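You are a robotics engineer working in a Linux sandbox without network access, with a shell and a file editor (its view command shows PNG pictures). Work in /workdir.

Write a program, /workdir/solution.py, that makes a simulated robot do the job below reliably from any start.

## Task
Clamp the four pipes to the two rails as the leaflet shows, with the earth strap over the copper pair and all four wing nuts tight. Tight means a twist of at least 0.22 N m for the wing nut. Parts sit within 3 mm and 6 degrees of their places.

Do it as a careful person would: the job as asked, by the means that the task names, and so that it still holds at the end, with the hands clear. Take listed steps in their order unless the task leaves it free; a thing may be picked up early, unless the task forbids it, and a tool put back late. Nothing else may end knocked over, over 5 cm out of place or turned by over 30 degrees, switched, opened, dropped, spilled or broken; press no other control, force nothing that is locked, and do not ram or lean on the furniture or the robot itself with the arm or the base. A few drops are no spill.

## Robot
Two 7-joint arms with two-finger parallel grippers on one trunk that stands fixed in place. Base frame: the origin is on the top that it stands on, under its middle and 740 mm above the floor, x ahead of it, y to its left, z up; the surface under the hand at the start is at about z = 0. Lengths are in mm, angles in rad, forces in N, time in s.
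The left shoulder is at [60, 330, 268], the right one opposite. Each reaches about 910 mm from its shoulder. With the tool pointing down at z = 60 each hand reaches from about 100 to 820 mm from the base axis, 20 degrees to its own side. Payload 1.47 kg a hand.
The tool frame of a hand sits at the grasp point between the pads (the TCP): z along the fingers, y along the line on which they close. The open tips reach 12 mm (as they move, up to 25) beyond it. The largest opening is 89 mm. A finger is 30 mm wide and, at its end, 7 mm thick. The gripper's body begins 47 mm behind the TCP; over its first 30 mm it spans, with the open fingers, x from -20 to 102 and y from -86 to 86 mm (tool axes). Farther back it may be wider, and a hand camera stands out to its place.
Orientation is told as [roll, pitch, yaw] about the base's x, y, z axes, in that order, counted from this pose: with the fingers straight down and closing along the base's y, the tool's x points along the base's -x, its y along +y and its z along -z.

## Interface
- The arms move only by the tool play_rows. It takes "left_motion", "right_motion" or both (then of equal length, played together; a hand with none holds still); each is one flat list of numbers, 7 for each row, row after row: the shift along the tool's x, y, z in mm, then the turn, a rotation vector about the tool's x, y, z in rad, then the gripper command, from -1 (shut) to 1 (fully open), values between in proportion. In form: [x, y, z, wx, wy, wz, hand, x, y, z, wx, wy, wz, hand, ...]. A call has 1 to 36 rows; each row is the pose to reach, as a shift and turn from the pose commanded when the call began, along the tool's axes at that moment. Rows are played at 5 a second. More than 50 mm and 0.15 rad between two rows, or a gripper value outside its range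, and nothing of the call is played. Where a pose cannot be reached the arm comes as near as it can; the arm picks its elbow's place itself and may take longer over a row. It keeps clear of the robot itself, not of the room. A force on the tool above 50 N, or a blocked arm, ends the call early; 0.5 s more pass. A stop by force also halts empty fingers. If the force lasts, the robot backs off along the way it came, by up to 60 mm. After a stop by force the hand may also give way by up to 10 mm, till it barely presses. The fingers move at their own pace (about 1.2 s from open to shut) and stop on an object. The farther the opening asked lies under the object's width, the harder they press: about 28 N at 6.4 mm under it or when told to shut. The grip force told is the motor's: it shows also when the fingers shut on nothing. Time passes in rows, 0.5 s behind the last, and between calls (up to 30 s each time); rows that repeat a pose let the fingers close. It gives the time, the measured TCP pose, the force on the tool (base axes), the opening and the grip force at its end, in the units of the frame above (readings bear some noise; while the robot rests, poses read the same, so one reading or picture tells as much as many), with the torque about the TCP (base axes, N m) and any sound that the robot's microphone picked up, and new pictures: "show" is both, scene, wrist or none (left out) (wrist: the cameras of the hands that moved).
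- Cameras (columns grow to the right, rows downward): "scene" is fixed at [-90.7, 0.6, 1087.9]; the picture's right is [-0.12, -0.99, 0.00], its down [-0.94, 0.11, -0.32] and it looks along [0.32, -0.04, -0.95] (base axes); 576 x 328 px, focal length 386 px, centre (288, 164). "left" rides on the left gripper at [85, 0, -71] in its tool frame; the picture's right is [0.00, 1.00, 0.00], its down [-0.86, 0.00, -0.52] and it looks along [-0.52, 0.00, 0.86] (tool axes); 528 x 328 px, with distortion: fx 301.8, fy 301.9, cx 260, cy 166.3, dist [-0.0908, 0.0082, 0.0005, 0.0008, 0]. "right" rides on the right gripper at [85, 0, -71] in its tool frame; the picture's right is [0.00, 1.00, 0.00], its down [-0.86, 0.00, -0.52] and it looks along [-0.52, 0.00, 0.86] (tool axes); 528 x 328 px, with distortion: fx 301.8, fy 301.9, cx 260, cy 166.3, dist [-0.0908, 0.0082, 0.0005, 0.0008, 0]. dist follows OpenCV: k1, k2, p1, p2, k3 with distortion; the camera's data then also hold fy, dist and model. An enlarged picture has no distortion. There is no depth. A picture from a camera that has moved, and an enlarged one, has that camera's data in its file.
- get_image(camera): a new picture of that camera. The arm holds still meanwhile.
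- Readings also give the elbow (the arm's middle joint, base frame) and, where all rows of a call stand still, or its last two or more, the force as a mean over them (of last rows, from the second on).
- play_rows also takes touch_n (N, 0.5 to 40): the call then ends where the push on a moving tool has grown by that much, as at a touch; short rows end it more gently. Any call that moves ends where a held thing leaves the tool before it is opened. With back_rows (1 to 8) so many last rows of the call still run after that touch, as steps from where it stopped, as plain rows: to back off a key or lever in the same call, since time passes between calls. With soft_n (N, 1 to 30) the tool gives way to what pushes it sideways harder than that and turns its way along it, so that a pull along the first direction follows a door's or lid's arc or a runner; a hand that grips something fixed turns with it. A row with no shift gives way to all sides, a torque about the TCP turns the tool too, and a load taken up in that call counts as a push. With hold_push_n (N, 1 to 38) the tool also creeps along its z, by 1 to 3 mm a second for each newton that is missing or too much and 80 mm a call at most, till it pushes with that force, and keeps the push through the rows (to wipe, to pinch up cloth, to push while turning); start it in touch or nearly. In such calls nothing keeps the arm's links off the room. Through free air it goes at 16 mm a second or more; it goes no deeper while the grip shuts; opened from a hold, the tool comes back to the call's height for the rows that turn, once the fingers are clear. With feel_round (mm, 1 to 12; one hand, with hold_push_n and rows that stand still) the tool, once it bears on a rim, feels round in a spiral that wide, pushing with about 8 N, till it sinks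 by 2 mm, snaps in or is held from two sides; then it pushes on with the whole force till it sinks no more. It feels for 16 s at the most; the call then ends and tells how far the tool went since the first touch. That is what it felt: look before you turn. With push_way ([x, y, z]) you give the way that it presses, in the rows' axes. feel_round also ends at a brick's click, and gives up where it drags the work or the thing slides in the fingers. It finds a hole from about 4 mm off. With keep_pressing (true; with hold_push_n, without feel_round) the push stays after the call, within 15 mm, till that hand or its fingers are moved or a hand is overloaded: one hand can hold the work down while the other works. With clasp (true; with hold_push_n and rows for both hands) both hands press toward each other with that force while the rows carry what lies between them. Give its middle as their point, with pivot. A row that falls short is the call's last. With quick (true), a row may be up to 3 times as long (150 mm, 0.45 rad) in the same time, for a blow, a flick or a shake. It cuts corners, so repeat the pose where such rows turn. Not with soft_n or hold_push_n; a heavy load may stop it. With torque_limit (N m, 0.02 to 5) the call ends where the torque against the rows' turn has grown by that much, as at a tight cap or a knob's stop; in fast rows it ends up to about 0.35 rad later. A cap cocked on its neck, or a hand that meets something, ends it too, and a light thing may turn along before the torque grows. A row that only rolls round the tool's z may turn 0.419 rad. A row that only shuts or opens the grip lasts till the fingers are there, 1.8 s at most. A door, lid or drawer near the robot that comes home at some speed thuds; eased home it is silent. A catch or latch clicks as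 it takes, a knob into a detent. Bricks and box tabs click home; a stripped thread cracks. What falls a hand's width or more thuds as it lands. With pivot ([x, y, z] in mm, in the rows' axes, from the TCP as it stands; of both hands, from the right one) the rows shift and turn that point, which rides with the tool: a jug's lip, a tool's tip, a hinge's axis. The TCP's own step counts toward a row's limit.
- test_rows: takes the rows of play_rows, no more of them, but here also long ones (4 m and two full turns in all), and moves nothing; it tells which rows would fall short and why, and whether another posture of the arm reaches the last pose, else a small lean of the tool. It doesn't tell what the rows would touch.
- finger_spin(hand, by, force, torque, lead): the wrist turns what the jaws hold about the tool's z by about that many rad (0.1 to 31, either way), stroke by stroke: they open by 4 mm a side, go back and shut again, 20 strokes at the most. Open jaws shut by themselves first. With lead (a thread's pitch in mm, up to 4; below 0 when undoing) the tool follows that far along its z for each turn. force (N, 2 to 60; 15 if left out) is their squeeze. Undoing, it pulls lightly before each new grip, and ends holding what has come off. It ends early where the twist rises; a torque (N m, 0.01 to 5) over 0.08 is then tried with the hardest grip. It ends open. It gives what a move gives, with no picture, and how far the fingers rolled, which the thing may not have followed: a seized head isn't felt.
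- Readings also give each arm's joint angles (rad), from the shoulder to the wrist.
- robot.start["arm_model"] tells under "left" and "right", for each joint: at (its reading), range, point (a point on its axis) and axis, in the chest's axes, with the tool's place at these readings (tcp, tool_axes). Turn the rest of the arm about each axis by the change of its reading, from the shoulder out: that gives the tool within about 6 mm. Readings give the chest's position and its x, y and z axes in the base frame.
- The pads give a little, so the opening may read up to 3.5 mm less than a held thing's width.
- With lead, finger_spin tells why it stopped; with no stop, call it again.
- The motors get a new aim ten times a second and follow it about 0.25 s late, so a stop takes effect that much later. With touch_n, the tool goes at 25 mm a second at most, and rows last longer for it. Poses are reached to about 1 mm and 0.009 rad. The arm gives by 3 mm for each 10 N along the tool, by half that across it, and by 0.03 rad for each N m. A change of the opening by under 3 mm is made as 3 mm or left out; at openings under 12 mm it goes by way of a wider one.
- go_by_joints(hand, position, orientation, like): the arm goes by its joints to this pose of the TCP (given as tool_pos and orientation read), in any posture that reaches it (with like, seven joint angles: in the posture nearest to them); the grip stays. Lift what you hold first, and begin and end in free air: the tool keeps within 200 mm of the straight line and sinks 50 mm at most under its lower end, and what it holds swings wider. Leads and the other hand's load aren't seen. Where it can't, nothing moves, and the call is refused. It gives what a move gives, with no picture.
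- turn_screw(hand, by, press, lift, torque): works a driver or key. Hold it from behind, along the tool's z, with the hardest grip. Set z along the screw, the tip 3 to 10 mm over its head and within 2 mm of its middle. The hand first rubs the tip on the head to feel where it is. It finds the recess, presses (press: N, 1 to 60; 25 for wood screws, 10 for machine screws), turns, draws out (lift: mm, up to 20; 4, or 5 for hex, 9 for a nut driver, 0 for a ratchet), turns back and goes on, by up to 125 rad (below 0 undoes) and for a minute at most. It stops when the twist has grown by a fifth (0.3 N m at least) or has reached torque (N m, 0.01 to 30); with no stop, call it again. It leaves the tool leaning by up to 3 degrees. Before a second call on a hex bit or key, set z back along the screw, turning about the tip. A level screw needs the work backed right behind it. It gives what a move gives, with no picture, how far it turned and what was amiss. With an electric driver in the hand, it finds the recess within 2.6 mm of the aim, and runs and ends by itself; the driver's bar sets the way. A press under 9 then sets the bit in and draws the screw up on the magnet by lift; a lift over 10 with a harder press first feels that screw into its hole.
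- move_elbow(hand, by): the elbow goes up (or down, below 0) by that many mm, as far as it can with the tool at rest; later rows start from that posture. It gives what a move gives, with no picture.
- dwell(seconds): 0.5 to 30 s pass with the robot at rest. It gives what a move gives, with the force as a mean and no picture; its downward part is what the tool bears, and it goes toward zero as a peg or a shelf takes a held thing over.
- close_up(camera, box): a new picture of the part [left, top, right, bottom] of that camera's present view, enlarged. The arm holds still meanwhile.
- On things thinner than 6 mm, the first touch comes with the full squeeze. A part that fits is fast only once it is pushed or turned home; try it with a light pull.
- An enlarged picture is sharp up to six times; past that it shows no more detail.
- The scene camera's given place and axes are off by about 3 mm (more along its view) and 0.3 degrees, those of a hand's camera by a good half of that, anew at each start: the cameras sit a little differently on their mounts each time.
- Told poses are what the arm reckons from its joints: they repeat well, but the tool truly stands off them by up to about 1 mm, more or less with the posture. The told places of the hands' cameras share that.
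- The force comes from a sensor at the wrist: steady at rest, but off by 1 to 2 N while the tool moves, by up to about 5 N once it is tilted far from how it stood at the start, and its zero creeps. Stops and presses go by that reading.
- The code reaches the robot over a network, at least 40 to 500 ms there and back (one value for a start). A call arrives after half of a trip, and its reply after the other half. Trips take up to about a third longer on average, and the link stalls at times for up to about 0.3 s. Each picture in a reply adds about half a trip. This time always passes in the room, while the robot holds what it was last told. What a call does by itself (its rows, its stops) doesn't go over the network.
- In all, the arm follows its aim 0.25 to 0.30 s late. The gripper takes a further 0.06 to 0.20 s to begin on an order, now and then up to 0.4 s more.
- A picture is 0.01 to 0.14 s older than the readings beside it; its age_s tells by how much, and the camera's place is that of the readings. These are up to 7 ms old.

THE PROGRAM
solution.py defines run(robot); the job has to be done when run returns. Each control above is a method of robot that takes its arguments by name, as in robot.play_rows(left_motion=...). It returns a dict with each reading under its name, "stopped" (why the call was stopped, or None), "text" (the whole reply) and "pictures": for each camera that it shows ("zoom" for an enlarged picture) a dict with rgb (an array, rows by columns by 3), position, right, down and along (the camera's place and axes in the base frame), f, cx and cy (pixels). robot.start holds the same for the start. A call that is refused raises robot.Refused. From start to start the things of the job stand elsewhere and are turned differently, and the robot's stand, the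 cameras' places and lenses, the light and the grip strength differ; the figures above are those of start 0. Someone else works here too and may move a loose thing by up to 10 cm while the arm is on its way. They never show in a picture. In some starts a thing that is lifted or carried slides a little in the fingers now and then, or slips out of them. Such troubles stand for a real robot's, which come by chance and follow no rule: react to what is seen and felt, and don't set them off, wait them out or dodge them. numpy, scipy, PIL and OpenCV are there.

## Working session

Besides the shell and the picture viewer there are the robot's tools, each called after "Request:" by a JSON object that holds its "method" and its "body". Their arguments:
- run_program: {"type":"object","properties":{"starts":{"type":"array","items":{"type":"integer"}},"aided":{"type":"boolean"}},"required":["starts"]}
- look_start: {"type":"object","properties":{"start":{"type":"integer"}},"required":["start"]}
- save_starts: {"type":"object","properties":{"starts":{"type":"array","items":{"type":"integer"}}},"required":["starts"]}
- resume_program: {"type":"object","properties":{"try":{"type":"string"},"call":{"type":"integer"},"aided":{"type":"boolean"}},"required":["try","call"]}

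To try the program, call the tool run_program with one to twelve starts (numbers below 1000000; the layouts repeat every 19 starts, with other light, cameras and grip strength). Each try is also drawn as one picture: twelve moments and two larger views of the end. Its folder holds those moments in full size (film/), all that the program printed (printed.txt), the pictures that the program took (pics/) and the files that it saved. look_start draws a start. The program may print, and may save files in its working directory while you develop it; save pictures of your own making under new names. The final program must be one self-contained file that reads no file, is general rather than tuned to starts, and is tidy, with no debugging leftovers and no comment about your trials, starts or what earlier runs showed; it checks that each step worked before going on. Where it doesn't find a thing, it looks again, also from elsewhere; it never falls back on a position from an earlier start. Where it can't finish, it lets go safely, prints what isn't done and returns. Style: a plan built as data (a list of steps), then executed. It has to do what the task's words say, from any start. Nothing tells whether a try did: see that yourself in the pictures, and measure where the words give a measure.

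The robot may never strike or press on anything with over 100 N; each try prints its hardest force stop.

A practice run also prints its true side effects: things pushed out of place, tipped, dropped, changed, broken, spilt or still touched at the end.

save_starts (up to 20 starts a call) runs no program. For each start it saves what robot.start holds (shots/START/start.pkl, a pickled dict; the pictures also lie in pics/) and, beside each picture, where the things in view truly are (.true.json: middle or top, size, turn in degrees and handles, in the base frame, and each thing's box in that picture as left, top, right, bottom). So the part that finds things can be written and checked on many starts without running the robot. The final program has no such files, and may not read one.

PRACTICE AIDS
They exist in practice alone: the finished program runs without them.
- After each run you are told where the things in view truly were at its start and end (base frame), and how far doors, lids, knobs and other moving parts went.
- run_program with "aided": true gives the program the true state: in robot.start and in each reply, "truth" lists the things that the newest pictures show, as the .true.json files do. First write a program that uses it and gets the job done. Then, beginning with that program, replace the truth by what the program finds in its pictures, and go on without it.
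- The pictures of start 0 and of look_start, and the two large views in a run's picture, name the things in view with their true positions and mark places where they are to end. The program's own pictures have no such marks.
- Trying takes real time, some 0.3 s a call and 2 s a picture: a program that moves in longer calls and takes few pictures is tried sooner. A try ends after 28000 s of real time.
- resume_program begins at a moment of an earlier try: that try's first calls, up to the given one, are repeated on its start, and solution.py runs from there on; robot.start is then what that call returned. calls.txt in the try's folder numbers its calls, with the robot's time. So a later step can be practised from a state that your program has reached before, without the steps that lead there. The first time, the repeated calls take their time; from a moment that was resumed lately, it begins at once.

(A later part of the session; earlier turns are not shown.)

View /workdir/runs/062_start120/film.png

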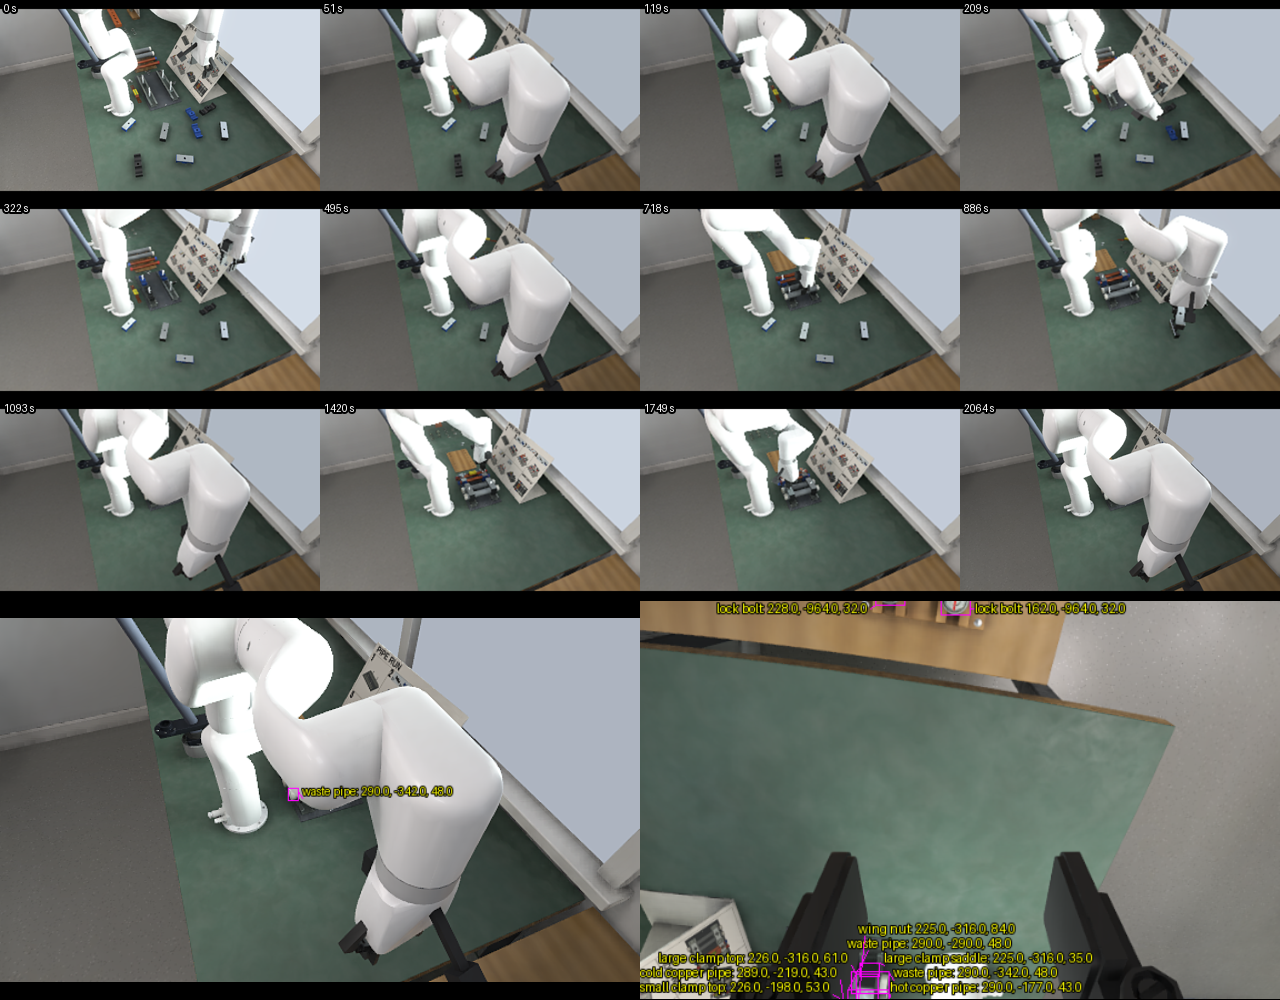

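```bash
cd /workdir && cat dev/log.py | head -150; awk -F'[][|]' '$2>=1150 && $2<1300' runs/062_start115/log.txt | grep -v '^\[[0-9|]*\] *\(play\|go\)' | cut -c1-200 | head -80
```

```text
# ---- development instrumentation ----
import pickle, time as _time
np.set_printoptions(precision=1, suppress=True, linewidth=220)
_S = dict(clock=0, n=0, truth=[], last=None)
_print = print
_LOG = open('log.txt', 'w', buffering=1)
def L(*a): _print(f"[{_S['clock']:.0f}|{_S['n']}]", *a, file=_LOG)
import sys, traceback
def print(*a): (_print(traceback.format_exc()[-700:]) if sys.exc_info()[1] and not isinstance(sys.exc_info()[1], Trouble) else None); L('PRINT', *a); (_print(str(a[0])[:90]) if str(a[0]).startswith('stopped') else None)
def P(T): return f"{T[:3,3]} b{heading(T):.0f} l{lean(T):.0f}"
def six(v): return np.r_[v[:3], np.degrees(v[3:])]
class Spy:
    def __init__(s, r): s.r = r; s.start = r.start; s.Refused = r.Refused
    def __getattr__(s, n):
        def f(**k):
            _S['n'] += 1
            try: d = getattr(s.r, n)(**k)
            except s.Refused as e:
                _S['n'] -= 1
                (L('   REFUSED', n, str(e)[:150]) if 'found no way' not in str(e) else None); raise
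            _S['clock'] = d.get('clock', _S['clock']); _S['last'] = d
            if d.get('truth'):
                t = d['truth']; _S['truth'] = t.get('things', t) if isinstance(t, dict) else t
            ex = [l for l in d['text'].split('\n') if l and not l.startswith(('left_', 'right_', 'clock', 'chest'))]
            if n == 'test_rows':
                if 'every row is' not in d['text']: L('   test', ' '.join(ex)[:300])
            elif n not in ('close_up', 'get_image'):
                side = k.get('hand') or ('left' if 'left_motion' in k else 'right')
                o = {a: b for a, b in k.items() if a in ('touch_n', 'hold_push_n', 'torque_limit', 'feel_round')}
                ex = [e.replace('the force on the tool changed by as much as was asked','touch').replace('stopped in row','st').split('; the ')[0][:100] for e in ex if 'joints allow' not in e and 'stops so far' not in e and 'arm so far' not in e]
                if any('leant' in e or 'blocked' in e for e in ex): L('PRINT LEANT:', ex[0], d[side+'_joint angles'])
                if o or ex or VERBOSE: L('   ', n[:4], side[0], o or '', np.array(d[side+'_tool_pos']), 'F', np.array(d[side+'_ft_force']), 'Tz', d[side+'_torque'][2], 'w', d[side+'_opening'], 'q7', d[side+'_joint angles'][6], ex or '')
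            return d
        return f
VERBOSE = False
_pics = []
def _wrap(owner, name, before=None, after=None):
    g = owner[name] if isinstance(owner, dict) else getattr(owner, name)
    static = not isinstance(owner, dict) and isinstance(owner.__dict__[name], staticmethod)
    def f(*a, **k):
        b = before(*a, **k) if before else None
        r = g(*a, **k)
        if after: after(r, b, *a, **k)
        return r
    if isinstance(owner, dict): owner[name] = f
    else: setattr(owner, name, staticmethod(f) if static else f)
def _true(kind, p):
    c = [t for t in _S['truth'] if t['name'].split()[0] == kind.name.split()[0] and t['name'].split()[-1] == kind.name.split()[-1]]
    if not c: return ''
    t = min(c, key=lambda t: np.linalg.norm(p-t['centre'])); return f"true {p-t['centre']} y{t['yaw']} t{t['tilt']}"
def _shot(r, b, arm, *a, **k):
    _S['pic'] = r; _pics.append(dict(n=_S['n'], side=arm.side, pic=_S['last']['pictures']['zoom'], opening=arm.opening, mount=arm.mount, load=arm.load and (arm.load.kind.name, arm.load.place)))
def _draw(tag, shape, place, others=()):
    p = _S['pic']; im = p.rgb.copy()
    for u, v in p.pixels(outline(p, shape, place, others)[0]): cv2.circle(im, (int(u*8), int(v*8)), 6, (255, 0, 255), -1, cv2.LINE_AA, 3)
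    _pics[-1].update(tag=tag, place=place); cv2.imwrite(f"v{_S['n']:04d}_{tag}.jpg", im[:, :, ::-1])
_wrap(Arm, 'photo', after=_shot)
_wrap(Workplace, 'calibrate', after=lambda r, b, s, arm: L('cal', arm.side, six(between(np.eye(4), arm.mount)), P(s.plates[arm]) if arm in s.plates else None))
_wrap(Workplace, 'survey', after=lambda r, b, s: L('survey', '; '.join(f"{p.kind.name} {p.middle[:2].round()} {p.quality:.2f}" for p in sorted(s.room.loose, key=lambda p: (p.kind.name, -p.quality)))))
def _ins(r, b, s, arm, part): L('inspect', part.kind.name, part.middle, 'moved', part.middle-b, f'q{part.quality:.2f} up{part.place[2,2]:.2f}', _true(part.kind, part.middle)); _draw('insp', part.kind.shape, part.place)
_wrap(Workplace, 'inspect', lambda s, arm, part: part.middle, _ins)
_wrap(Workplace, 'pick', lambda s, part, g: L('PICK', part.kind.name, g.arm.side, 'w', g.grip.width, P(g.tool), f'cost {g.cost:.1f}', 'direct' if g.direct else 'relay'))
_wrap(Workplace, 'push', lambda s, part, g: L('PUSH', part.kind.name, g.arm.side, part.middle, P(g.tool), 'by', g.push, f'cost {g.cost:.1f}'))
_wrap(globals(), 'slip_out', after=lambda r, b, arm, space: r and L('  SLIPPED OUT to', P(arm.aim)))
def _ml(r, b, arm): L('  load', six(between(b, arm.load.place)), f'borne {r:.2f} w{arm.opening}', _true(arm.load.kind, moved(arm.tool@arm.load.place, arm.load.kind.shape.middle))); _draw('load', arm.load.kind.shape, _S['pic'].tool@arm.load.place)
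_wrap(Workplace, 'measure_load', lambda arm: arm.load.place, _ml)
_wrap(Workplace, 'search', lambda s, kind, near, **k: L('SEARCH', kind.name, near, k), lambda r, b, s, kind, near, **k: L('found', '; '.join(f'{p.middle[:2].round()} q{p.quality:.2f} u{p.place[2,2]:.1f}' for p in s.room.loose if p.kind is kind and p.quality > 0.5)))
_wrap(Workplace, 'set_down', after=lambda r, b, s, arm, *a: L('SET DOWN', s.room.loose[-1].middle))
_wrap(Workplace, 'send', after=lambda r, b, s, arm, goal, *a: r or L('  NO WAY', arm.side, P(goal), 'from', P(arm.aim), arm.joints.tolist()))
def _fit(r, b, pictures, shape, place, *a, **k):
    _S['fit'] = r
STUD_END = Shape([mark(circle(3.15, 0, 0, 0)), block((0, 1), span(1), (-30, -29), OTHER, False)], 1)
def _st(r, b, picture, tip): L('  stud', r[0]-tip, f'{r[1]:.2f}'); _draw('stud', STUD_END, shift(*r[0]))
_wrap(globals(), 'find_stud_end', after=_st)
_wrap(globals(), 'fit', after=_fit)
def _cf(r, b, place, arm, step, seat):
    p = place.room.mounted[-1]; L('  confirm', six(between(seat, p.place)), f"{_S['fit'][1]:.2f}", _true(p.kind, moved(seat, p.kind.shape.middle))); _draw('conf', p.kind.shape, p.place)
_wrap(globals(), 'confirm', lambda place, arm, step, seat: L(f'  seated {over_seat(arm, seat):.1f}', arm.force), _cf)
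_wrap(globals(), 'lower', after=lambda r, b, arm, seat, h, **k: L('  lowered', f'over {over_seat(arm, seat):.1f} (from {h:.1f})', (arm.carried-seat)[:2,3]))
def _fn(r, b, place, arm, nut, seat): L('  nut', six(between(seat, nut.place)), f"{_S['fit'][1]:.2f}", _true(NUT, nut.middle)); _draw('nut', NUT.shape, nut.place)
_wrap(globals(), 'find_nut', after=_fn)
import io, base64, zlib
def _named():
    d = {k: v for k, v in globals().items() if isinstance(v, (Kind, Shape))}
    d.update({k+'.shape': v.shape for k, v in d.items() if isinstance(v, Kind)})
    d.update({f'{k.name}.g{i}': g for k, gs in GRIPS.items() for i, g in enumerate(gs)})
    return d
def _save(r, b, place, step):
    names = {id(v): k for k, v in _named().items()}
    class Pk(pickle.Pickler):
        def persistent_id(s, o): return 'robot' if isinstance(o, Spy) else (o.__name__ if isinstance(o, type) and o.__name__ in globals() and globals()[o.__name__] is o and not o.__module__.startswith(('scipy', 'numpy')) else names.get(id(o)))
    place.done = getattr(place, 'done', len(place.room.mounted) - 1) + 1
    place.room.key = place.room.last_space = None
    f = io.BytesIO(); Pk(f).dump((place, _S['n']))
    open(f'state{place.done:02d}_{_S["n"]}.bin', 'wb').write(base64.b64encode(zlib.compress(f.getvalue())))
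_wrap(globals(), 'carry_out', after=_save)
_wrap(Workplace, 'survey', after=lambda r, b, s: _save(r, b, s, None))
def _resume(text, extra=0, count=99):
    global Workplace, make_plan
    mp, W = make_plan, Workplace
    def load(robot, kinds):
        names = {**globals(), **_named(), 'robot': robot, 'Workplace': W}
        class Un(pickle.Unpickler):
            def persistent_load(s, k): return names[k]
        place, _S['n'] = Un(io.BytesIO(zlib.decompress(base64.b64decode(text)))).load()
        W.survey = lambda s: None
        for a in place.arms: a.chain.clockwise = np.sign(a.chain.axes[6] @ a.chain.tool[:3, 2])
        place.arms[1].other, place.arms[0].other = place.arms
        for k in ('mishaps', 'losses', 'phantoms'): setattr(place, k, getattr(place, k, []))
        place.done += extra
        place.kinds = kinds; del _S['plan'][:place.done]; del _S['plan'][count:]
        globals()['Workplace'] = W
        return place
    def plan(): _S['plan'] = mp(); return _S['plan']
    Workplace, make_plan = load, plan
_run = run
def run(robot):
    try: _run(Spy(robot))
    finally:
        L('END cpu', _time.process_time()); _print('end', _S['clock'], _S['n'])
        if KEEP: pickle.dump(_pics, open('pics.pkl', 'wb'))
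KEEP = True
def _sp(r, b, pictures, kind, spot, room):
    L('  perched', kind.name, 'at', moved(inverse(room.fixtures[-1][1]), spot)[:2], len(pictures), 'views:', moved(inverse(room.fixtures[-1][1]), r.middle), r.place[2,:3], f'q{r.quality:.2f}'); _draw('perch', kind.shape, r.place)
_wrap(globals(), 'sight_perched', after=_sp)
[1166|794]   nut [ 0.  -0.2 -0.6  0.  -0.   1.8] 0.41 
[1166|794] PRINT done: wing nut on the far small top tight
[1170|796]    test left hand would fall short: row 1 (row 1: the arm would meet the robot's body; short by 45.0 mm and 0.401 rad; another posture of the arm reaches the last pose)
[1176|800] inspect wing nut [393.2 -60.1   6.5] moved [ -6.6 -10.1  -0.3] q0.81 up-0.18 
[1180|803] inspect wing nut [393.2 -60.    6.6] moved [0.1 0.2 0.1] q0.89 up-0.18 
[1183|805] PICK wing nut left w 39 [396.4 -68.2  24.7] b-67 l0 cost 6.9 relay
[1189|810]   load [ 0.1 -0.2 -0.1 -0.8 -0.   0. ] borne 0.57 w38.9 
[1202|819] SET DOWN [320.  -69.8  10.6]
[1212|824] inspect wing nut [326.6 -66.4  10.5] moved [ 6.6  3.4 -0. ] q0.73 up1.00 
[1214|826] PICK wing nut left w 4 [326.6 -66.4  36.2] b-69 l0 cost 2.5 direct
[1218|830]   load [22.8 -0.1 -0.2 -0.   0.5 -0. ] borne 0.78 w4.1 
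[1218|830] PRINT wing nut on the near large top: the left hand doesn't get to the seat
[1218|830] PRINT wing nut on the near large top: the left hand doesn't get to the seat
[1218|830] PRINT wing nut on the near large top: the left hand doesn't get to the seat
[1227|836] SET DOWN [320.2 -70.2  10.6]
[1233|840] PRINT wing nut on the near large top: the wing nut isn't where it was seen
[1233|840] SEARCH wing nut [320.2 -70.2  10.6] {}
[1249|848] found [320. 690.] q0.90 u-0.2; [308. -91.] q0.75 u1.0
[1259|851]    test left hand would fall short: row 1 (row 1: the arm would meet the robot's body; short by 303.0 mm and 0.803 rad; another posture of the arm reaches the last pose)
[1268|857] inspect wing nut [308.5 -90.5  10.6] moved [0.  0.6 0. ] q0.70 up1.00 
[1271|859] PICK wing nut left w 4 [308.5 -90.5  36.3] b-120 l0 cost 2.5 direct
[1275|863]   load [ 0.   0.   0.1 -0.   0.3  0.1] borne 0.76 w4.1 
[1280|869]   stud [0.4 0.2 0. ] 0.71
[1281|872]   stud [ 0.6 -0.2  0. ] 0.63
[1281|873]   load [-0.1  0.  -0.1 -0.   0.3  0.1] borne 0.73 w4.1 
[1285|875]   lowered over 8.1 (from 17.5) [0.3 0.1]
[1293|879] PRINT done: wing nut on the near large top
[1293|880]    test left hand would fall short: row 1 (row 1: joint 2, 7 at its end (1 is at the shoulder); short by 7.0 mm and 0.349 rad; another posture of the arm reaches the last pose)
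[1299|884]   nut [-0.  -0.1  7.6 -0.  -0.   0.1] 0.44 
```

```bash
cd /workdir && awk -F'[][|]' '$2>=1180 && $2<1225' runs/062_start116/log.txt | cut -c1-220 | tail -32; echo ...; awk -F'[][|]' '$2>=1270 && $2<1345' runs/062_start116/log.txt | cut -c1-220 | head -70
```

```text
[1190|757]     play l {'torque_limit': 0.15} [275.7 133.8 115.2] F [0.9 2.6 0.1] Tz 0.07 w 3.9 q7 -1.562 
[1199|759]     play l {'torque_limit': 0.15} [275.3 133.1 116.5] F [0.8 0.9 0.7] Tz -0.03 w 3.9 q7 -0.316 ['st 14 (left hand): the torque grew by the amount asked']
[1212|772] PRINT wing nut on the near large top tight: the wing nut doesn't show on its stud
[1218|777]   nut [ 0.   0.4 -1.5 -0.   0.  11.1] 0.31 
[1220|778]     play l {'touch_n': 4} [274.9 133.8 115.6] F [-0.2 -0.6  0.5] Tz 0.04 w 60.5 q7 2.025 
...
[1276|816] inspect wing nut [313.3 -46.4  10.5] moved [-6.9  3.6 -0. ] q0.65 up1.00 
[1278|818] PICK wing nut right w 4 [313.3 -46.4  36.2] b59 l0 cost 2.8 direct
[1280|819]     play r {'touch_n': 4} [313.8 -46.4  36.3] F [-1.   0.3  0.6] Tz 0.0 w 23.7 q7 -0.201 
[1283|822]   load [-3.5 -0.2 -4.   0.  -0.6  0. ] borne 0.76 w3.9 
[1289|829]   stud [-0.6 -0.5  0. ] 0.65
[1290|832]   stud [-0.9 -0.1  0. ] 0.56
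[1290|833]   load [-0.7 -0.  -0.3 -0.  -8.8 -0. ] borne 0.74 w3.9 
[1295|835]     play r {'touch_n': 4} [394.6 136.4 123.5] F [-1.4  0.8  1. ] Tz -0.01 w 3.9 q7 -1.772 ['st 8 (right hand): touch']
[1295|835]   lowered over 9.1 (from 17.5) [0.4 0.5]
[1299|836]     play r {'hold_push_n': 4} [412.3 142.3 123.6] F [-1.2  1.   4.6] Tz 0.02 w 3.9 q7 0.044 
[1301|837]     play r {'touch_n': 6} [411.9 141.5 128. ] F [-0.9  0.6  0.5] Tz 0.02 w 3.9 q7 0.042 
[1301|837] PRINT wing nut on the far large top: the wing nut doesn't catch the thread
[1302|838] PRINT wing nut on the far large top: the right hand doesn't get to the seat
[1302|838] PRINT wing nut on the far large top: the right hand doesn't get to the seat
[1311|844]     play r {'touch_n': 3} [409.8 -55.3  37.2] F [-1.2  0.9  1.4] Tz 0.01 w 3.9 q7 0.946 ['st 15 (right hand): touch']
[1313|846] SET DOWN [400.4 -50.1  10.6]
[1316|850] inspect wing nut [405.1 -53.   10.5] moved [ 4.6 -2.9 -0. ] q0.70 up1.00 
[1319|852] PICK wing nut right w 4 [405.1 -53.   36.1] b-30 l0 cost 2.8 direct
[1321|853]     play r {'touch_n': 4} [405.2 -53.3  36.5] F [-1.3  0.7  0.4] Tz 0.01 w 23.9 q7 1.19 
[1324|856]   load [ 0.2 -0.   0.2  0.  -0.1  0.2] borne 0.80 w3.9 
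[1324|857]    test right hand would fall short: row 1 (row 1: the arm would meet the robot's body; short by 36.0 mm and 0.559 rad; another posture of the arm reaches the last pose)
[1330|862]   stud [-0.6 -0.4  0. ] 0.54
[1331|865]   stud [-0.5 -0.2  0. ] 0.59
[1331|866]   load [-0.  -0.1  0.2  0.  -0.2  0. ] borne 0.79 w3.9 
[1336|868]     play r {'touch_n': 4} [405.1 133.9 118.4] F [-0.8  0.7  0.5] Tz 0.02 w 3.9 q7 -1.922 ['st 9 (right hand): touch']
[1336|868]   lowered over 7.0 (from 17.5) [0.5 0.3]
[1339|869]     play r {'hold_push_n': 4} [405.5 134.  117.9] F [-0.5  2.7  3.5] Tz 0.03 w 3.9 q7 0.073 
[1342|870]     play r {'touch_n': 6} [405.5 134.  117.9] F [-0.9  1.8  1. ] Tz -0.01 w 3.9 q7 0.079 ['st 9 (right hand): touch']
[1344|872] PRINT done: wing nut on the far large top
```

```bash
cd /workdir && cat src/a_core.py src/e_vision.py
```

```text
"""Clamp four pipes to two rails: saddles, pipes, tops, earth strap, wing nuts.

Lengths are in mm and angles in degrees unless a name says otherwise. A pose is a 4 x 4 matrix.
"""
from collections import Counter
from contextlib import suppress
from dataclasses import dataclass, replace
from functools import lru_cache
from itertools import product

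import cv2
import numpy as np
from scipy.spatial.transform import Rotation

# ---------------------------------------------------------------------------------------------
# Poses
# ---------------------------------------------------------------------------------------------


def pose(position=(0, 0, 0), axes=np.eye(3)):
    matrix = np.eye(4)
    matrix[:3, :3], matrix[:3, 3] = axes, position
    return matrix


def shift(x=0.0, y=0.0, z=0.0):
    return pose((x, y, z))


@lru_cache(2048)
def turn(axis, angle):
    return pose(axes=Rotation.from_euler(axis, angle, degrees=True).as_matrix())


def nudge(six):
    """The pose of a shift and a rotation vector (rad)."""
    return pose(six[:3], Rotation.from_rotvec(six[3:]).as_matrix())


def inverse(matrix):
    return pose(-matrix[:3, :3].T @ matrix[:3, 3], matrix[:3, :3].T)


def moved(matrix, points):
    return np.asarray(points) @ np.swapaxes(matrix[..., :3, :3], -1, -2) + (
        matrix[:3, 3] if matrix.ndim == 2 else matrix[..., None, :3, 3])


def between(a, b):
    """Shift and rotation vector (rad) that lead from pose a to pose b, in a's axes."""
    step = inverse(a) @ b
    return np.r_[step[:3, 3], Rotation.from_matrix(step[:3, :3]).as_rotvec()]


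def distance(a, b):
    return float(np.linalg.norm(a[:3, 3] - b[:3, 3]))


def angle_between(a, b):
    return float(np.degrees(np.linalg.norm(between(a, b)[3:])))


def heading(matrix):
    return float(np.degrees(np.arctan2(matrix[1, 0], matrix[0, 0])))


def unit(vectors):
    return vectors / (np.linalg.norm(vectors, axis=-1, keepdims=True) + 1e-12)


def downward(position, bearing, pitch=0.0):
    """Tool pose with the fingers down, the camera toward bearing and the camera tipped up by pitch."""
    return shift(*position) @ turn('z', bearing) @ turn('y', -pitch) @ turn('x', 180)


def raised(matrix, height):
    return shift(z=height) @ matrix


def lean(tools):
    """How far the fingers point away from straight down."""
    return np.degrees(np.arccos(np.clip(-np.asarray(tools)[..., 2, 2], -1, 1)))


class Trouble(Exception):
    """A step didn't work."""


class Missing(Trouble):
    """A part isn't where it should be."""

    def __init__(self, message, kind, near):
        super().__init__(message)
        self.kind, self.near = kind, near


# ---------------------------------------------------------------------------------------------
# Fitting shapes to the edges in pictures
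# ---------------------------------------------------------------------------------------------


def sample(image, pixels):
    flat = pixels.reshape(-1, pixels.shape[-2], 2).astype(np.float32)
    values = cv2.remap(image, flat, None, cv2.INTER_LINEAR, borderMode=cv2.BORDER_CONSTANT)
    return values.reshape(pixels.shape[:-1] + image.shape[2:])


def edge_tensor(picture):
    """Products of the slopes across and down, summed over brightness and two colour differences."""
    if not hasattr(picture, 'tensor'):
        red, green, blue = np.moveaxis(np.sqrt(picture.rgb.astype(np.float32) + 8) * 20, 2, 0)
        layers = np.dstack([cv2.GaussianBlur((red + green + blue) / 3, (0, 0), 0.8),
                            cv2.GaussianBlur(np.dstack([1.6 * (red - green), 1.2 * (blue - green)]), (0, 0), 1.2)])
        across, down = (cv2.Scharr(layers, cv2.CV_32F, *order) / 32 for order in ((1, 0), (0, 1)))
        picture.tensor = np.dstack([(across ** 2).sum(2), (across * down).sum(2), (down ** 2).sum(2)])
        picture.grain = max(0.6, float(np.sqrt(np.quantile(picture.tensor[..., 0] + picture.tensor[..., 2], 0.3))))
    return picture.tensor


def edge_strength(tensor, normals):
    """The slope along the normals, less what speaks for an edge that runs another way."""
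    x, y = normals[..., 0], normals[..., 1]
    along = tensor[..., 0] * x * x + 2 * tensor[..., 1] * x * y + tensor[..., 2] * y * y
    return np.sqrt(np.maximum(along, 0)) - 0.7 * np.sqrt(np.maximum(tensor[..., 0] + tensor[..., 2] - along, 0))


def image_normals(picture, points, tangents):
    along = unit(picture.pixels(points + 0.2 * tangents) - picture.pixels(points))
    return np.stack([-along[..., 1], along[..., 0]], -1)


def fingers(picture):
    return fingers_shape(round(picture.opening, 1)), picture.tool


@lru_cache(8)
def fingers_shape(opening):
    tip = tip_length(opening)
    return Shape([loft([rectangle(span(16), (side * (opening / 2 - 0.3), side * (opening / 2 + thick)), z)
                        for thick, z in ((8, tip + 0.7), (16, tip - 45), (45, tip - 46), (45, -60))], DARK)
                  for side in (1, -1)], 100)


def outline(picture, shape, place, others=()):
    """The shape's edge points that show in the picture: places, tangents and weights."""
    keep = shape.facing(moved(inverse(place), picture.eye))
    points, tangents = moved(place, shape.points[keep]), shape.tangents[keep] @ place[:3, :3].T
    pixels = np.clip(np.round(picture.pixels(points)), 0, picture.size - 1).astype(int)
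    shown = picture.contains(pixels, 3) & ~shape.hides(shape.draw(picture, place), place, points, pixels)
    for blocker, where in (fingers(picture), *others):
        shown &= ~blocker.hides(picture.cover(blocker, where), where, points, pixels)
    seen_length = np.linalg.norm(np.cross(tangents, unit(points - picture.eye)), axis=1)
    return points[shown], tangents[shown], (shape.weights[keep] * seen_length)[shown]


@dataclass
class Matches:
    """For each outline point: the gap (mm) to the best edge near it, that gap's direction, and its weight."""
    points: np.ndarray
    gaps: np.ndarray
    ways: np.ndarray
    votes: np.ndarray
    borne: float
    length: float

    def slopes(self, frame):
        """How the gaps close as the points shift along and turn about the frame's axes."""
        return np.c_[self.ways @ frame[:3, :3], np.cross(self.points - frame[:3, 3], self.ways) @ frame[:3, :3]]


def match_edges(picture, shape, place, reach, others=()):
    points, tangents, weights = outline(picture, shape, place, others)
    if len(points) < 6:
        return Matches(np.zeros((0, 3)), np.zeros(0), np.zeros((0, 3)), np.zeros(0), 0.0, 0.0)
    normals, pixels, local = image_normals(picture, points, tangents), picture.pixels(points), picture.local(points)
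    scale = picture.focal / local[:, 2]
    radius = max(2.0, reach * float(np.median(scale)))
    steps = np.arange(-np.ceil(radius) - 1, np.ceil(radius) + 2)
    tensor = sample(edge_tensor(picture), pixels[:, None] + steps[:, None] * normals[:, None])
    strength = edge_strength(tensor, normals[:, None])
    before, at, after = strength[:, :-2], strength[:, 1:-1], strength[:, 2:]
    trust = np.where((at >= before) & (at > after), np.maximum(at - picture.grain, 0), 0)
    trust = trust / (trust + 2.5 * picture.grain)
    best = np.arange(len(points)), np.argmax(trust * np.exp(-0.7 * (steps[1:-1] / radius) ** 2), 1)
    bend = 2 * at[best] - before[best] - after[best] + 1e-6
    gaps = steps[1:-1][best[1]] + np.clip(0.5 * (after[best] - before[best]) / bend, -0.5, 0.5)
    ways = np.c_[normals, -(normals * local[:, :2]).sum(1) / local[:, 2]] @ picture.camera[:3, :3].T
    votes = weights * trust[best] / (1 + (2.5 * gaps / radius) ** 2) * (scale / radius) ** 2
    borne = weights * np.minimum(1, 2 * trust[best]) * (np.abs(gaps) < 0.75 * radius)
    return Matches(points, gaps / scale, ways, votes, borne.sum(), weights.sum())


def stiffness(slack):
    return 1 / np.r_[slack[:3], np.radians(slack[3:])] ** 2


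def improve(state, springs, slopes, matches):
    """One least-squares step for a state that springs pull toward zero."""
    slopes = np.concatenate(slopes)
    gaps, votes = np.concatenate([m.gaps for m in matches]), np.concatenate([m.votes for m in matches])
    return state + np.linalg.solve(slopes.T @ (slopes * votes[:, None]) + np.diag(springs),
                                   slopes.T @ (gaps * votes) - springs * state)


def support(matches):
    return sum(m.borne for m in matches) / (sum(m.length for m in matches) + 1e-9)


def fit(pictures, shape, place, slack, reach=4.0, axes=np.eye(3), others=()):
    """Move the shape onto the pictures' edges; slack tells how far it may shift and turn in these axes.

    Gives the pose and the share of its outline that edges bear out.
    """
    frame, state, start = pose(moved(place, shape.middle), axes), np.zeros(6), place
    for window in np.geomspace(reach, 0.4, 7):
        matches = [match_edges(picture, shape, place, window, others) for picture in pictures]
        here = pose(moved(place, shape.middle), axes)
        state = improve(state, stiffness(slack), [m.slopes(here) for m in matches], matches)
        place = frame @ nudge(state) @ inverse(frame) @ start
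    return place, support(matches)


def calibrate(pictures, shape, place):
    """How a camera sits on its mount, and the shape's pose, from pictures taken from several sides."""
    state, start = np.zeros(12), place
    springs = np.r_[stiffness((20, 20, 0.1, 0.02, 0.02, 5)), stiffness((0.3, 0.3, 0.3, 0.04, 0.04, 0.04))]
    for window in np.geomspace(4, 0.5, 10):
        for picture in pictures:
            picture.camera = picture.told @ nudge(state[6:])
        matches = [match_edges(picture, shape, place, window) for picture in pictures]
        slopes = [np.c_[m.slopes(place), -m.slopes(picture.camera)] for m, picture in zip(matches, pictures)]
        state = improve(state, springs, slopes, matches)
        place = start @ nudge(state[:6])
    return nudge(state[6:]), place, support(matches)


def find_stud_end(picture, tip):
    """The middle of the flat end of a stud near this point, and the share of its rim that shows."""
    offsets = np.array([(x, y, 0) for x, y in product(np.arange(-3.5, 3.51, 0.125), repeat=2)])
    tensor, trusts = edge_tensor(picture), []
    for radius, z in ((3.15, 0), (4, -0.9)):
        rim = circle(radius, 0, 0, z)
        normals = image_normals(picture, tip + rim, np.cross(rim, (0, 0, 1)) / radius)
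        strength = edge_strength(sample(tensor, picture.pixels(tip + offsets[:, None] + rim)), normals).clip(0)
        trusts.append((strength / (strength + 4 * picture.grain)).mean(1))
    best = np.argmax(trusts[0] + 0.4 * trusts[1])
    return tip + offsets[best], trusts[0][best]
```

```bash
cd /workdir && cat src/c_arm.py; sed -n 48,277p src/g_room.py
```

```text
# ---------------------------------------------------------------------------------------------
# One arm with its gripper and camera
# ---------------------------------------------------------------------------------------------

FULL_OPENING = 88.8
LEVEL = turn('y', 180)
CAMERA = pose((85, 0, -71), np.array([[0, 1, 0], [-0.856, 0, -0.517], [-0.517, 0, 0.856]]).T)
CAMERA[:3, :3] = Rotation.from_matrix(CAMERA[:3, :3]).as_matrix()
CAMERA_PITCH, CAMERA_FOCAL, CAMERA_SIZE = 31.1, 301.8, np.array([528, 328])
CAMERA_CENTRE = np.array([260, 166.3])


def tip_length(opening):
    """How far the finger tips reach beyond the TCP."""
    return np.sqrt(55 ** 2 - (opening / 2 - 8.93) ** 2) - 30.04


class Picture:
    """A picture without distortion, with the pose of its camera and of the tool that carries it."""

    def __init__(self, data, opening, mount=np.eye(4)):
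        axes = Rotation.from_matrix(np.array([data['right'], data['down'], data['along']]).T).as_matrix()
        self.rgb = np.ascontiguousarray(data['rgb'][..., :3])
        self.told, self.opening, self.covers = pose(data['position'], axes), opening, {}
        self.camera, self.tool = self.told @ mount, self.told @ inverse(CAMERA)
        self.focal, self.centre = data['f'], np.array([data['cx'], data['cy']]) - 0.5
        self.size = np.array(self.rgb.shape[1::-1])

    @property
    def eye(self):
        return self.camera[:3, 3]

    def local(self, points):
        return (points - self.eye) @ self.camera[:3, :3]

    def pixels(self, points):
        local = self.local(points)
        return self.focal * local[..., :2] / np.maximum(local[..., 2:], 1) + self.centre

    def rays(self, pixels):
        flat = (np.asarray(pixels, float) - self.centre) / self.focal
        return np.concatenate([flat, np.ones_like(flat[..., :1])], -1) @ self.camera[:3, :3].T

    def at_height(self, pixels, height):
        rays = self.rays(pixels)
        return self.eye + rays * (height - self.eye[2]) / rays[..., 2:]

    def contains(self, pixels, margin=0):
        return np.all((pixels >= margin) & (pixels <= self.size - 1 - margin), -1)

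    def cover(self, shape, place):
        """The drawing of a thing that stays where it is."""
        key = shape, place.tobytes(), self.camera.tobytes()
        if key not in self.covers:
            self.covers[key] = shape.draw(self, place).astype(np.int16)
        return self.covers[key]

    def shown(self, things):
        """Those of the things that may come into the picture."""
        def inside(shape, place):
            local = self.local(moved(place, shape.middle))
            return np.all(np.abs(self.focal * local[:2] + (self.centre - self.size / 2) * local[2])
                          < self.size / 2 * local[2] + 1.5 * shape.radius * self.focal)
        return [thing for thing in things if inside(*thing)]


class Arm:
    def __init__(self, robot, side):
        self.robot, self.side, self.chain = robot, side, Chain(robot.start, side)
        self.mount, self.load, self.other = np.eye(4), None, None
        x, y, _ = self.chain.shoulder
        self.parking = downward((x + 90, y + np.sign(y) * 560, 370), np.sign(y) * 81)
        self.read(robot.start)
        self.aim, self.grip = self.tool, FULL_OPENING

    def read(self, reply):
        def own(name):
            return reply[f'{self.side}_{name}']
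        self.tool = pose(own('tool_pos'), Rotation.from_euler('xyz', own('orientation')).as_matrix()) @ LEVEL
        self.joints, self.opening = np.array(own('joint angles')), own('opening')
        self.force, self.torque = np.array(own('ft_force')), np.array(own('torque'))
        return reply

    def radius(self, point):
        return float(np.linalg.norm(point[:2] - self.chain.shoulder[:2]))

    def rows(self, path, grips):
        rows = np.c_[[between(self.aim, goal) for goal in path], np.clip(2 * np.array(grips) / FULL_OPENING - 1, -1, 1)]
        for last, row in zip(rows, rows[1:]):
            if last[3:6] @ row[3:6] < -4:
                row[3:6] -= 2 * np.pi * unit(row[3:6])
        return {f'{self.side}_motion': rows.ravel().tolist()}

    def verdict(self, path):
        try:
            return self.robot.test_rows(**self.rows(path, [self.grip] * len(path)))['text']
        except self.robot.Refused:
            return ''

    def can(self, path):
        """Whether the arm can follow the poses without meeting its limits or the robot itself."""
        return 'every row is in reach' in self.verdict(path)

    def could(self, goal):
        """Whether any posture of the arm reaches the pose."""
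        text = self.verdict([goal])
        return 'every row is in reach' in text or 'another posture' in text

    def check_load(self, stop):
        if self.load and (self.opening < 2 or 'left the tool' in (stop or '')):
            kind, self.load = self.load.kind, None
            raise Missing(f'the {kind.name} slipped out of the fingers', kind, self.tool[:3, 3])

    def jump(self, goal, like):
        """Go by the joints; tells whether the robot found a way."""
        angles = Rotation.from_matrix((goal @ LEVEL)[:3, :3]).as_euler('xyz')
        try:
            reply = self.read(self.robot.go_by_joints(
                hand=self.side, position=goal[:3, 3].tolist(), orientation=angles.tolist(), like=list(map(float, like))))
        except self.robot.Refused:
            return False
        arrived = not reply['stopped'] and distance(self.tool, goal) < 4
        self.aim = goal if arrived else self.tool
        self.check_load(reply['stopped'])
        return arrived

    def play(self, path, grips=None, **options):
        """Play poses as rows; tells why the robot stopped, or None."""
        grips = grips or [self.grip] * len(path)
        self.grip = grips[-1]
        for first in range(0, len(path), 36):
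            part = slice(first, first + 36)
            try:
                reply = self.read(self.robot.play_rows(**self.rows(path[part], grips[part]), **options))
            except self.robot.Refused as refusal:
                raise Trouble(f'the robot refused a move: {refusal}') from refusal
            stop = reply['stopped'] or ('out of reach' if 'out of reach' in reply['text'] else None)
            self.aim = self.tool if stop or 'hold_push_n' in options else path[part][-1]
            self.check_load(stop)
            if stop:
                return stop
        return None

    def line(self, goal, step=45.0, start=None):
        """Poses along the straight way to the goal."""
        start = self.aim if start is None else start
        way = between(start, goal)
        count = int(max(1, np.ceil(np.linalg.norm(way[:3]) / step), np.ceil(np.linalg.norm(way[3:]) / 0.14)))
        return [start @ nudge(way * (i + 1) / count) for i in range(count)]

    def go(self, goal, step=45.0, **options):
        return self.play(self.line(goal, step), **options)

    def press(self, path, force, **options):
        """Play poses while pushing straight down."""
        return self.play(path, hold_push_n=force, push_way=(-self.aim[2, :3]).tolist(), **options)

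    @property
    def carried(self):
        return self.tool @ self.load.place

    def set_grip(self, opening):
        return self.play([self.aim], [opening])

    def photo(self, box=(0, 0, *CAMERA_SIZE)):
        reply = self.robot.close_up(camera=self.side, box=[int(v) for v in box])
        picture = Picture(reply['pictures']['zoom'], self.opening, self.mount)
        self.tool = picture.tool
        return picture

    def photo_of(self, points, margin):
        """An enlarged picture that holds the points, with a margin in mm."""
        local = moved(inverse(self.tool @ CAMERA), points)
        flat = local[:, :2] / local[:, 2:]
        flat = flat * (1 - 0.085 * np.minimum(1.2, (flat ** 2).sum(1, keepdims=True)))
        low, high = CAMERA_FOCAL * flat.min(0) + CAMERA_CENTRE, CAMERA_FOCAL * flat.max(0) + CAMERA_CENTRE
        size = high - low + 2 * margin * CAMERA_FOCAL / local[:, 2].mean()
        size = CAMERA_SIZE * np.clip((size / CAMERA_SIZE).max(), 1 / 6, 1)
        corner = np.clip((low + high - size) / 2, 0, CAMERA_SIZE - size)
        return self.photo(np.round([*corner, *(corner + size)]))


def viewpoint(target, bearing, reach, pitch=CAMERA_PITCH, above=0.0):
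    """Tool pose from which the camera sees the target at that distance, so many degrees above the picture's middle."""
    tool = downward((0, 0, 0), bearing, pitch)
    seen = moved(tool @ CAMERA @ turn('x', above), [0, 0, reach])
    return shift(*(np.asarray(target) - seen)) @ tool



def upper_arm_gaps(chain, joints, points):
    """How far points stay from the upper arm, which juts out sideways at the shoulder."""
    _, pivots, axes = chain.forward(joints)
    along, aside, radii = np.array([(0, 0, 0.3, 0.6, 1), (0, 75, 65, 0, 0), (65, 65, 60, 55, 75)])[..., None]
    balls = chain.shoulder + along * (pivots[:, 3:4] - chain.shoulder) + aside * axes[:, 1:2]
    return (np.linalg.norm(points[:, None] - balls[:, :, None], axis=-1) - radii).min((1, 2))


class Room:
    """What stands on the table: fixtures, loose parts, mounted parts, and clutter of unknown kind."""
    CELL, CORNER, CELLS = TopView.CELL / 2, TopView.CORNER, tuple(2 * n for n in TopView.CELLS)

    def __init__(self, shoulders):
        self.fixtures = [(MAST, shift()), *((COLUMN, shift(x, y)) for x, y, _ in shoulders)]
        self.loose, self.mounted = [], []
        self.clutter = np.full(TopView.CELLS, TALLEST)
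        self.key = self.last_space = None

    @property
    def plate(self):
        return self.fixtures[-1][1]

    def clear_around(self, part):
        """Forget the clutter and the doubtful sightings at a part: they may have been the part itself."""
        self.loose = [other for other in self.loose if other.quality > SURE or not other.reaches(part, 30)]
        cells = (moved(part.place, part.kind.shape.corners)[:, :2] - self.CORNER) / TopView.CELL
        covered = cv2.fillPoly(np.zeros(TopView.CELLS, np.uint8), [cv2.convexHull(cells[:, ::-1].astype(np.int32))], 1)
        self.clutter = self.clutter * ~grown(covered, 30 / TopView.CELL)

    def things(self, without=None):
        return self.fixtures + [(p.kind.shape, p.place) for p in self.loose + self.mounted if p is not without]

    def space(self, without=None):
        key = [(shape, place.tobytes()) for shape, place in self.things(without)], self.clutter.sum()
        if key != self.key:
            self.key, self.last_space = key, Space(self.heights(without))
        return self.last_space

    def heights(self, without):
        faces, canvas = [], np.zeros(self.CELLS, np.float32)
        for shape, place in self.things(without):
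            corners = moved(place, shape.corners)
            cells = np.round((corners[:, :2] - self.CORNER)[:, ::-1] / self.CELL * 8).astype(np.int32)
            tops = np.maximum.reduceat(corners[:, 2], shape.cuts[:-1])
            faces += [(float(tops[i]), cells[shape.cuts[i]:shape.cuts[i + 1]])
                      for i in np.flatnonzero(shape.normals @ place[2, :3] > 0.01)]
        for top, cells in sorted(faces, key=lambda face: face[0]):
            cv2.fillPoly(canvas, [cells], top, shift=3)
        canvas[int((TABLE_DEPTH - self.CORNER[0]) / self.CELL):] = 1000
        return np.maximum(canvas, np.kron(self.clutter, np.ones((2, 2))).astype(np.float32))


class Space:
    """Tells how far points and arms stay above the things in the room."""

    def __init__(self, heights):
        self.layers = {0: heights}

    def ground(self, points, margin=0):
        """The greatest height within the margin around each point."""
        cells = int(round(margin / Room.CELL))
        if cells not in self.layers:
            disc = cv2.getStructuringElement(cv2.MORPH_ELLIPSE, (2 * cells + 1,) * 2)
            self.layers[cells] = cv2.dilate(self.layers[0], disc)
        index = np.clip(np.round((points[..., :2] - Room.CORNER) / Room.CELL).astype(int), 0, np.array(Room.CELLS) - 1)
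        return self.layers[cells][index[..., 0], index[..., 1]]

    def lowest(self, points, margin):
        return np.min([self.ground(points + offset) for offset in lattice(span(margin), span(margin), (0, 0), 8)], 0)

    def sunk(self, shape, place):
        """The share of a shape that would lie in or under other things."""
        points = moved(place, shape.points)
        return (points[:, 2] < self.ground(points) - 2).mean()

    def headroom(self, tools, points, margin):
        points = moved(np.asarray(tools), points)
        return (points[..., 2] - self.ground(points, margin)).min(-1)

    def fits_hand(self, tools, opening, margin, headroom, load=None):
        fits = self.headroom(tools, finger_points(opening, opening), margin) > headroom
        if load is not None:
            fits &= self.headroom(tools, moved(load.place, load.kind.shape.points[::3]), margin) > headroom
        return fits & (self.headroom(tools, body_points(opening), max(margin, 6)) > max(headroom, 3))

    def fits_links(self, chain, joints):
        """Whether the flange, the two ends of the wrist and the forearm stay clear."""
        tools, points, axes = chain.forward(joints)
        elbow, wrist, across = points[:, 3:4], points[:, 5:6], 20 * axes[:, 5:6]
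        centres = np.concatenate([moved(tools, [(0, 0, -190), (0, 0, -WRIST_LENGTH)]), wrist - across, wrist + across,
                                  (elbow + 2 * wrist) / 3], 1)
        return (centres[..., 2] - self.ground(centres, LINK_RADIUS) > (45, 60, 100, 100, 70)).all(1)

    def reach(self, arm, tools, opening, margin, headroom, like=None):
        """Postures for these tool poses, and which of them the arm can take without touching anything."""
        tools = np.asarray(tools).reshape(-1, 4, 4)
        joints, able = np.zeros((len(tools), 7)), self.fits_hand(tools, opening, margin, headroom)
        if able.any():
            joints[able], reached = arm.chain.postures(tools[able], None if like is None else like[able])
            able[able] = (reached & self.fits_links(arm.chain, joints[able])
                          & (self_gaps(arm.chain, joints[able], opening) > -3))
        return joints, able

    def in_sight(self, eyes, target):
        rays = np.asarray(eyes) - target
        points = target + unit(rays)[:, None] * np.linspace(40, np.linalg.norm(rays, axis=1), 40).T[..., None]
        return (points[..., 2] > self.ground(points, 8)).all(1)


def home(joints):
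    """A posture with the hand high up; if the wrist is turned over, one from which it can be turned back."""
    side = turned_over(joints)
    middle = (-0.3, 0, 2.3, 2.85 * side, 0.45) if side else (0.05, 0, 1.7, 0, 1.39)
    return np.array([np.clip(joints[0], -2, 1.1), *middle, joints[6]])


def climb(arm, tool, joints, level):
    """Postures straight above a pose, up to that level; in short steps near a column, which a bowed way would touch."""
    height = level - tool[2, 3]
    if height < 15:
        return []
    count = 1 + int(height / 100) * int(hand_gaps(arm.chain, tool, arm.opening) < 30)
    postures, reached = arm.chain.solve([raised(tool, height * (i + 1) / count) for i in range(count)], [joints] * count)
    return list(postures[reached])


def routes(arm, goal, posture):
    """Lists of postures that lead to the goal: ever higher ones, also ahead of the mast or by the home circle."""
    ends, both = (arm.aim, goal), (arm.joints, posture)
    flips = [home(joints) for joints in both if turned_over(joints) and turned_over(arm.joints) != turned_over(posture)]
    for level in (0, 80, 120, 170, 230, 300, 360):
        rises, falls = climb(arm, arm.aim, arm.joints, level), climb(arm, goal, posture, level)[::-1]
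        yield [*rises, *flips, *falls, posture]
        if level > 150 and min(end[0, 3] for end in ends) < 170:
            porches = [downward((max(190, end[0, 3]), end[1, 3], max(level, end[2, 3])), heading(end)) for end in ends]
            (out, back), reached = arm.chain.solve(porches, ([arm.joints, *rises][-1], [*falls, posture][0]))
            yield [*rises, *[out] * int(reached[0]), *flips, *[back] * int(reached[1]), *falls, posture]
        if level > 150 or flips:
            yield [*rises, *map(home, both), *falls, posture]


def legs(chain, start, end):
    """The move split until each leg keeps near to its straight line, and postures all along it."""
    between_ends = np.linspace(start, end, int(np.abs(end - start).max() / 0.03) + 3)
    points = chain.forward(between_ends)[0][:, :3, 3]
    sink = min(points[0, 2], points[-1, 2]) - points[:, 2].min()
    if sink > 35 or np.linalg.norm(points - np.linspace(points[0], points[-1], len(points)), axis=1).max() > 160:
        middle = (start + end) / 2
        return legs(chain, start, middle)[0] + legs(chain, middle, end)[0], between_ends
    return [end], between_ends


def follow(arm, stops, goal):
    """Go from posture to posture; tells whether the robot found its way.

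    It finds odd postures only from near by, so the way to them, and any way it has refused, is cut into short legs.
    """
    for count, stop in enumerate(stops, 1):
        origin, start, end = arm.aim, arm.joints, goal if count == len(stops) else arm.chain.forward(stop[None])[0][0]
        short = np.linspace(start, stop, int(np.linalg.norm(stop - start) / 0.7) + 2)[1:]
        if (len(short) == 1 or max(abs(start[4]), abs(stop[4])) < 1) and arm.jump(end, stop):
            continue
        if arm.aim is not origin or len(short) == 1:
            return False
        refusals = 0
        for tool, joints in zip([*arm.chain.forward(short)[0][:-1], end], short):
            origin = arm.aim
            refusals = 0 if arm.jump(tool, joints) else refusals + 1 + (arm.aim is not origin or tool is end)
            if refusals > 1:
                return False
    return True


def travel(arm, space, goal, posture):
    """Take the arm through free air to the goal, by a roomy way if there is one; tells whether it got there."""
    def clearance(joints):
        tools, opening = arm.chain.forward(joints)[0], round(arm.opening)
        from_ends = np.minimum(*(np.linalg.norm(tools[:, :3, 3] - end[:3, 3], axis=1) for end in (arm.aim, goal)))
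        grades = sum(space.fits_hand(tools, opening, *room, arm.load).astype(int) for room in ((4, 5), (8, 12), (16, 28)))
        grades = np.where((from_ends < 50) & (grades > 0), 3, grades) * space.fits_links(arm.chain, joints)
        gaps = hand_gaps(arm.chain, tools, opening)
        grades *= gaps > min(-2, gaps[0], gaps[-1]) - 4
        if arm.load:
            points = moved(tools @ arm.load.place, arm.load.kind.shape.points[::5])
            grades *= np.minimum(upper_arm_gaps(arm.chain, joints, points),
                                 upper_arm_gaps(arm.other.chain, arm.other.joints[None], points)) > 12
        return np.where(from_ends < 12, 3, grades).min()

    def ways():
        narrow = []
        for route in routes(arm, goal, posture):
            pieces = [legs(arm.chain, a, b) for a, b in zip([arm.joints, *route], route)]
            grade = clearance(np.concatenate([piece[1] for piece in pieces]))
            stops = np.array([stop for piece in pieces for stop in piece[0]])
            if grade == 3:
                yield stops
            elif grade:
                narrow.append((grade, stops))
        yield from (stops for _, stops in sorted(narrow, key=lambda way: -way[0]))

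    for _ in range(4):
        origin = arm.aim
        for stops in ways():
            if follow(arm, stops, goal):
                return True
            if arm.aim is not origin:
                break
        if arm.aim is origin and not slip_out(arm, space):
            break
    return False


def slip_out(arm, space):
    """Feel the way up and outward from a cramped pose; tells whether the hand moved."""
    opening, origin, joints = round(arm.opening), arm.aim, arm.joints[None]
    if (space.fits_hand(origin, opening, 16, 28, arm.load) and space.fits_links(arm.chain, joints)[0]
            and self_gaps(arm.chain, joints, opening)[0] > 40):
        return False
    offsets = [(x, y, z) for x, y, z in product((0, 60, -60), (0, 60, -60), (30, 80))]
    paths = np.array([[shift(*np.multiply(offset, i / 8)) @ origin for i in range(1, 9)] for offset in offsets])
    ends, reached = arm.chain.solve(paths[:, -1], joints.repeat(len(paths), 0))
    rooms = sum(weight * space.fits_hand(paths, opening, *room, arm.load).sum(1)
                for weight, room in ((5, (0, 0)), (2, (4, 5)), (1, (16, 28))))
    rooms = rooms + np.minimum(60, self_gaps(arm.chain, ends, opening)) / 5 - 10 * ~reached
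    for path in paths[np.argsort(-rooms, kind='stable')[:6]]:
        if arm.can(list(path)):
            arm.play(list(path), touch_n=4)
            break
    return distance(arm.aim, origin) > 10
```

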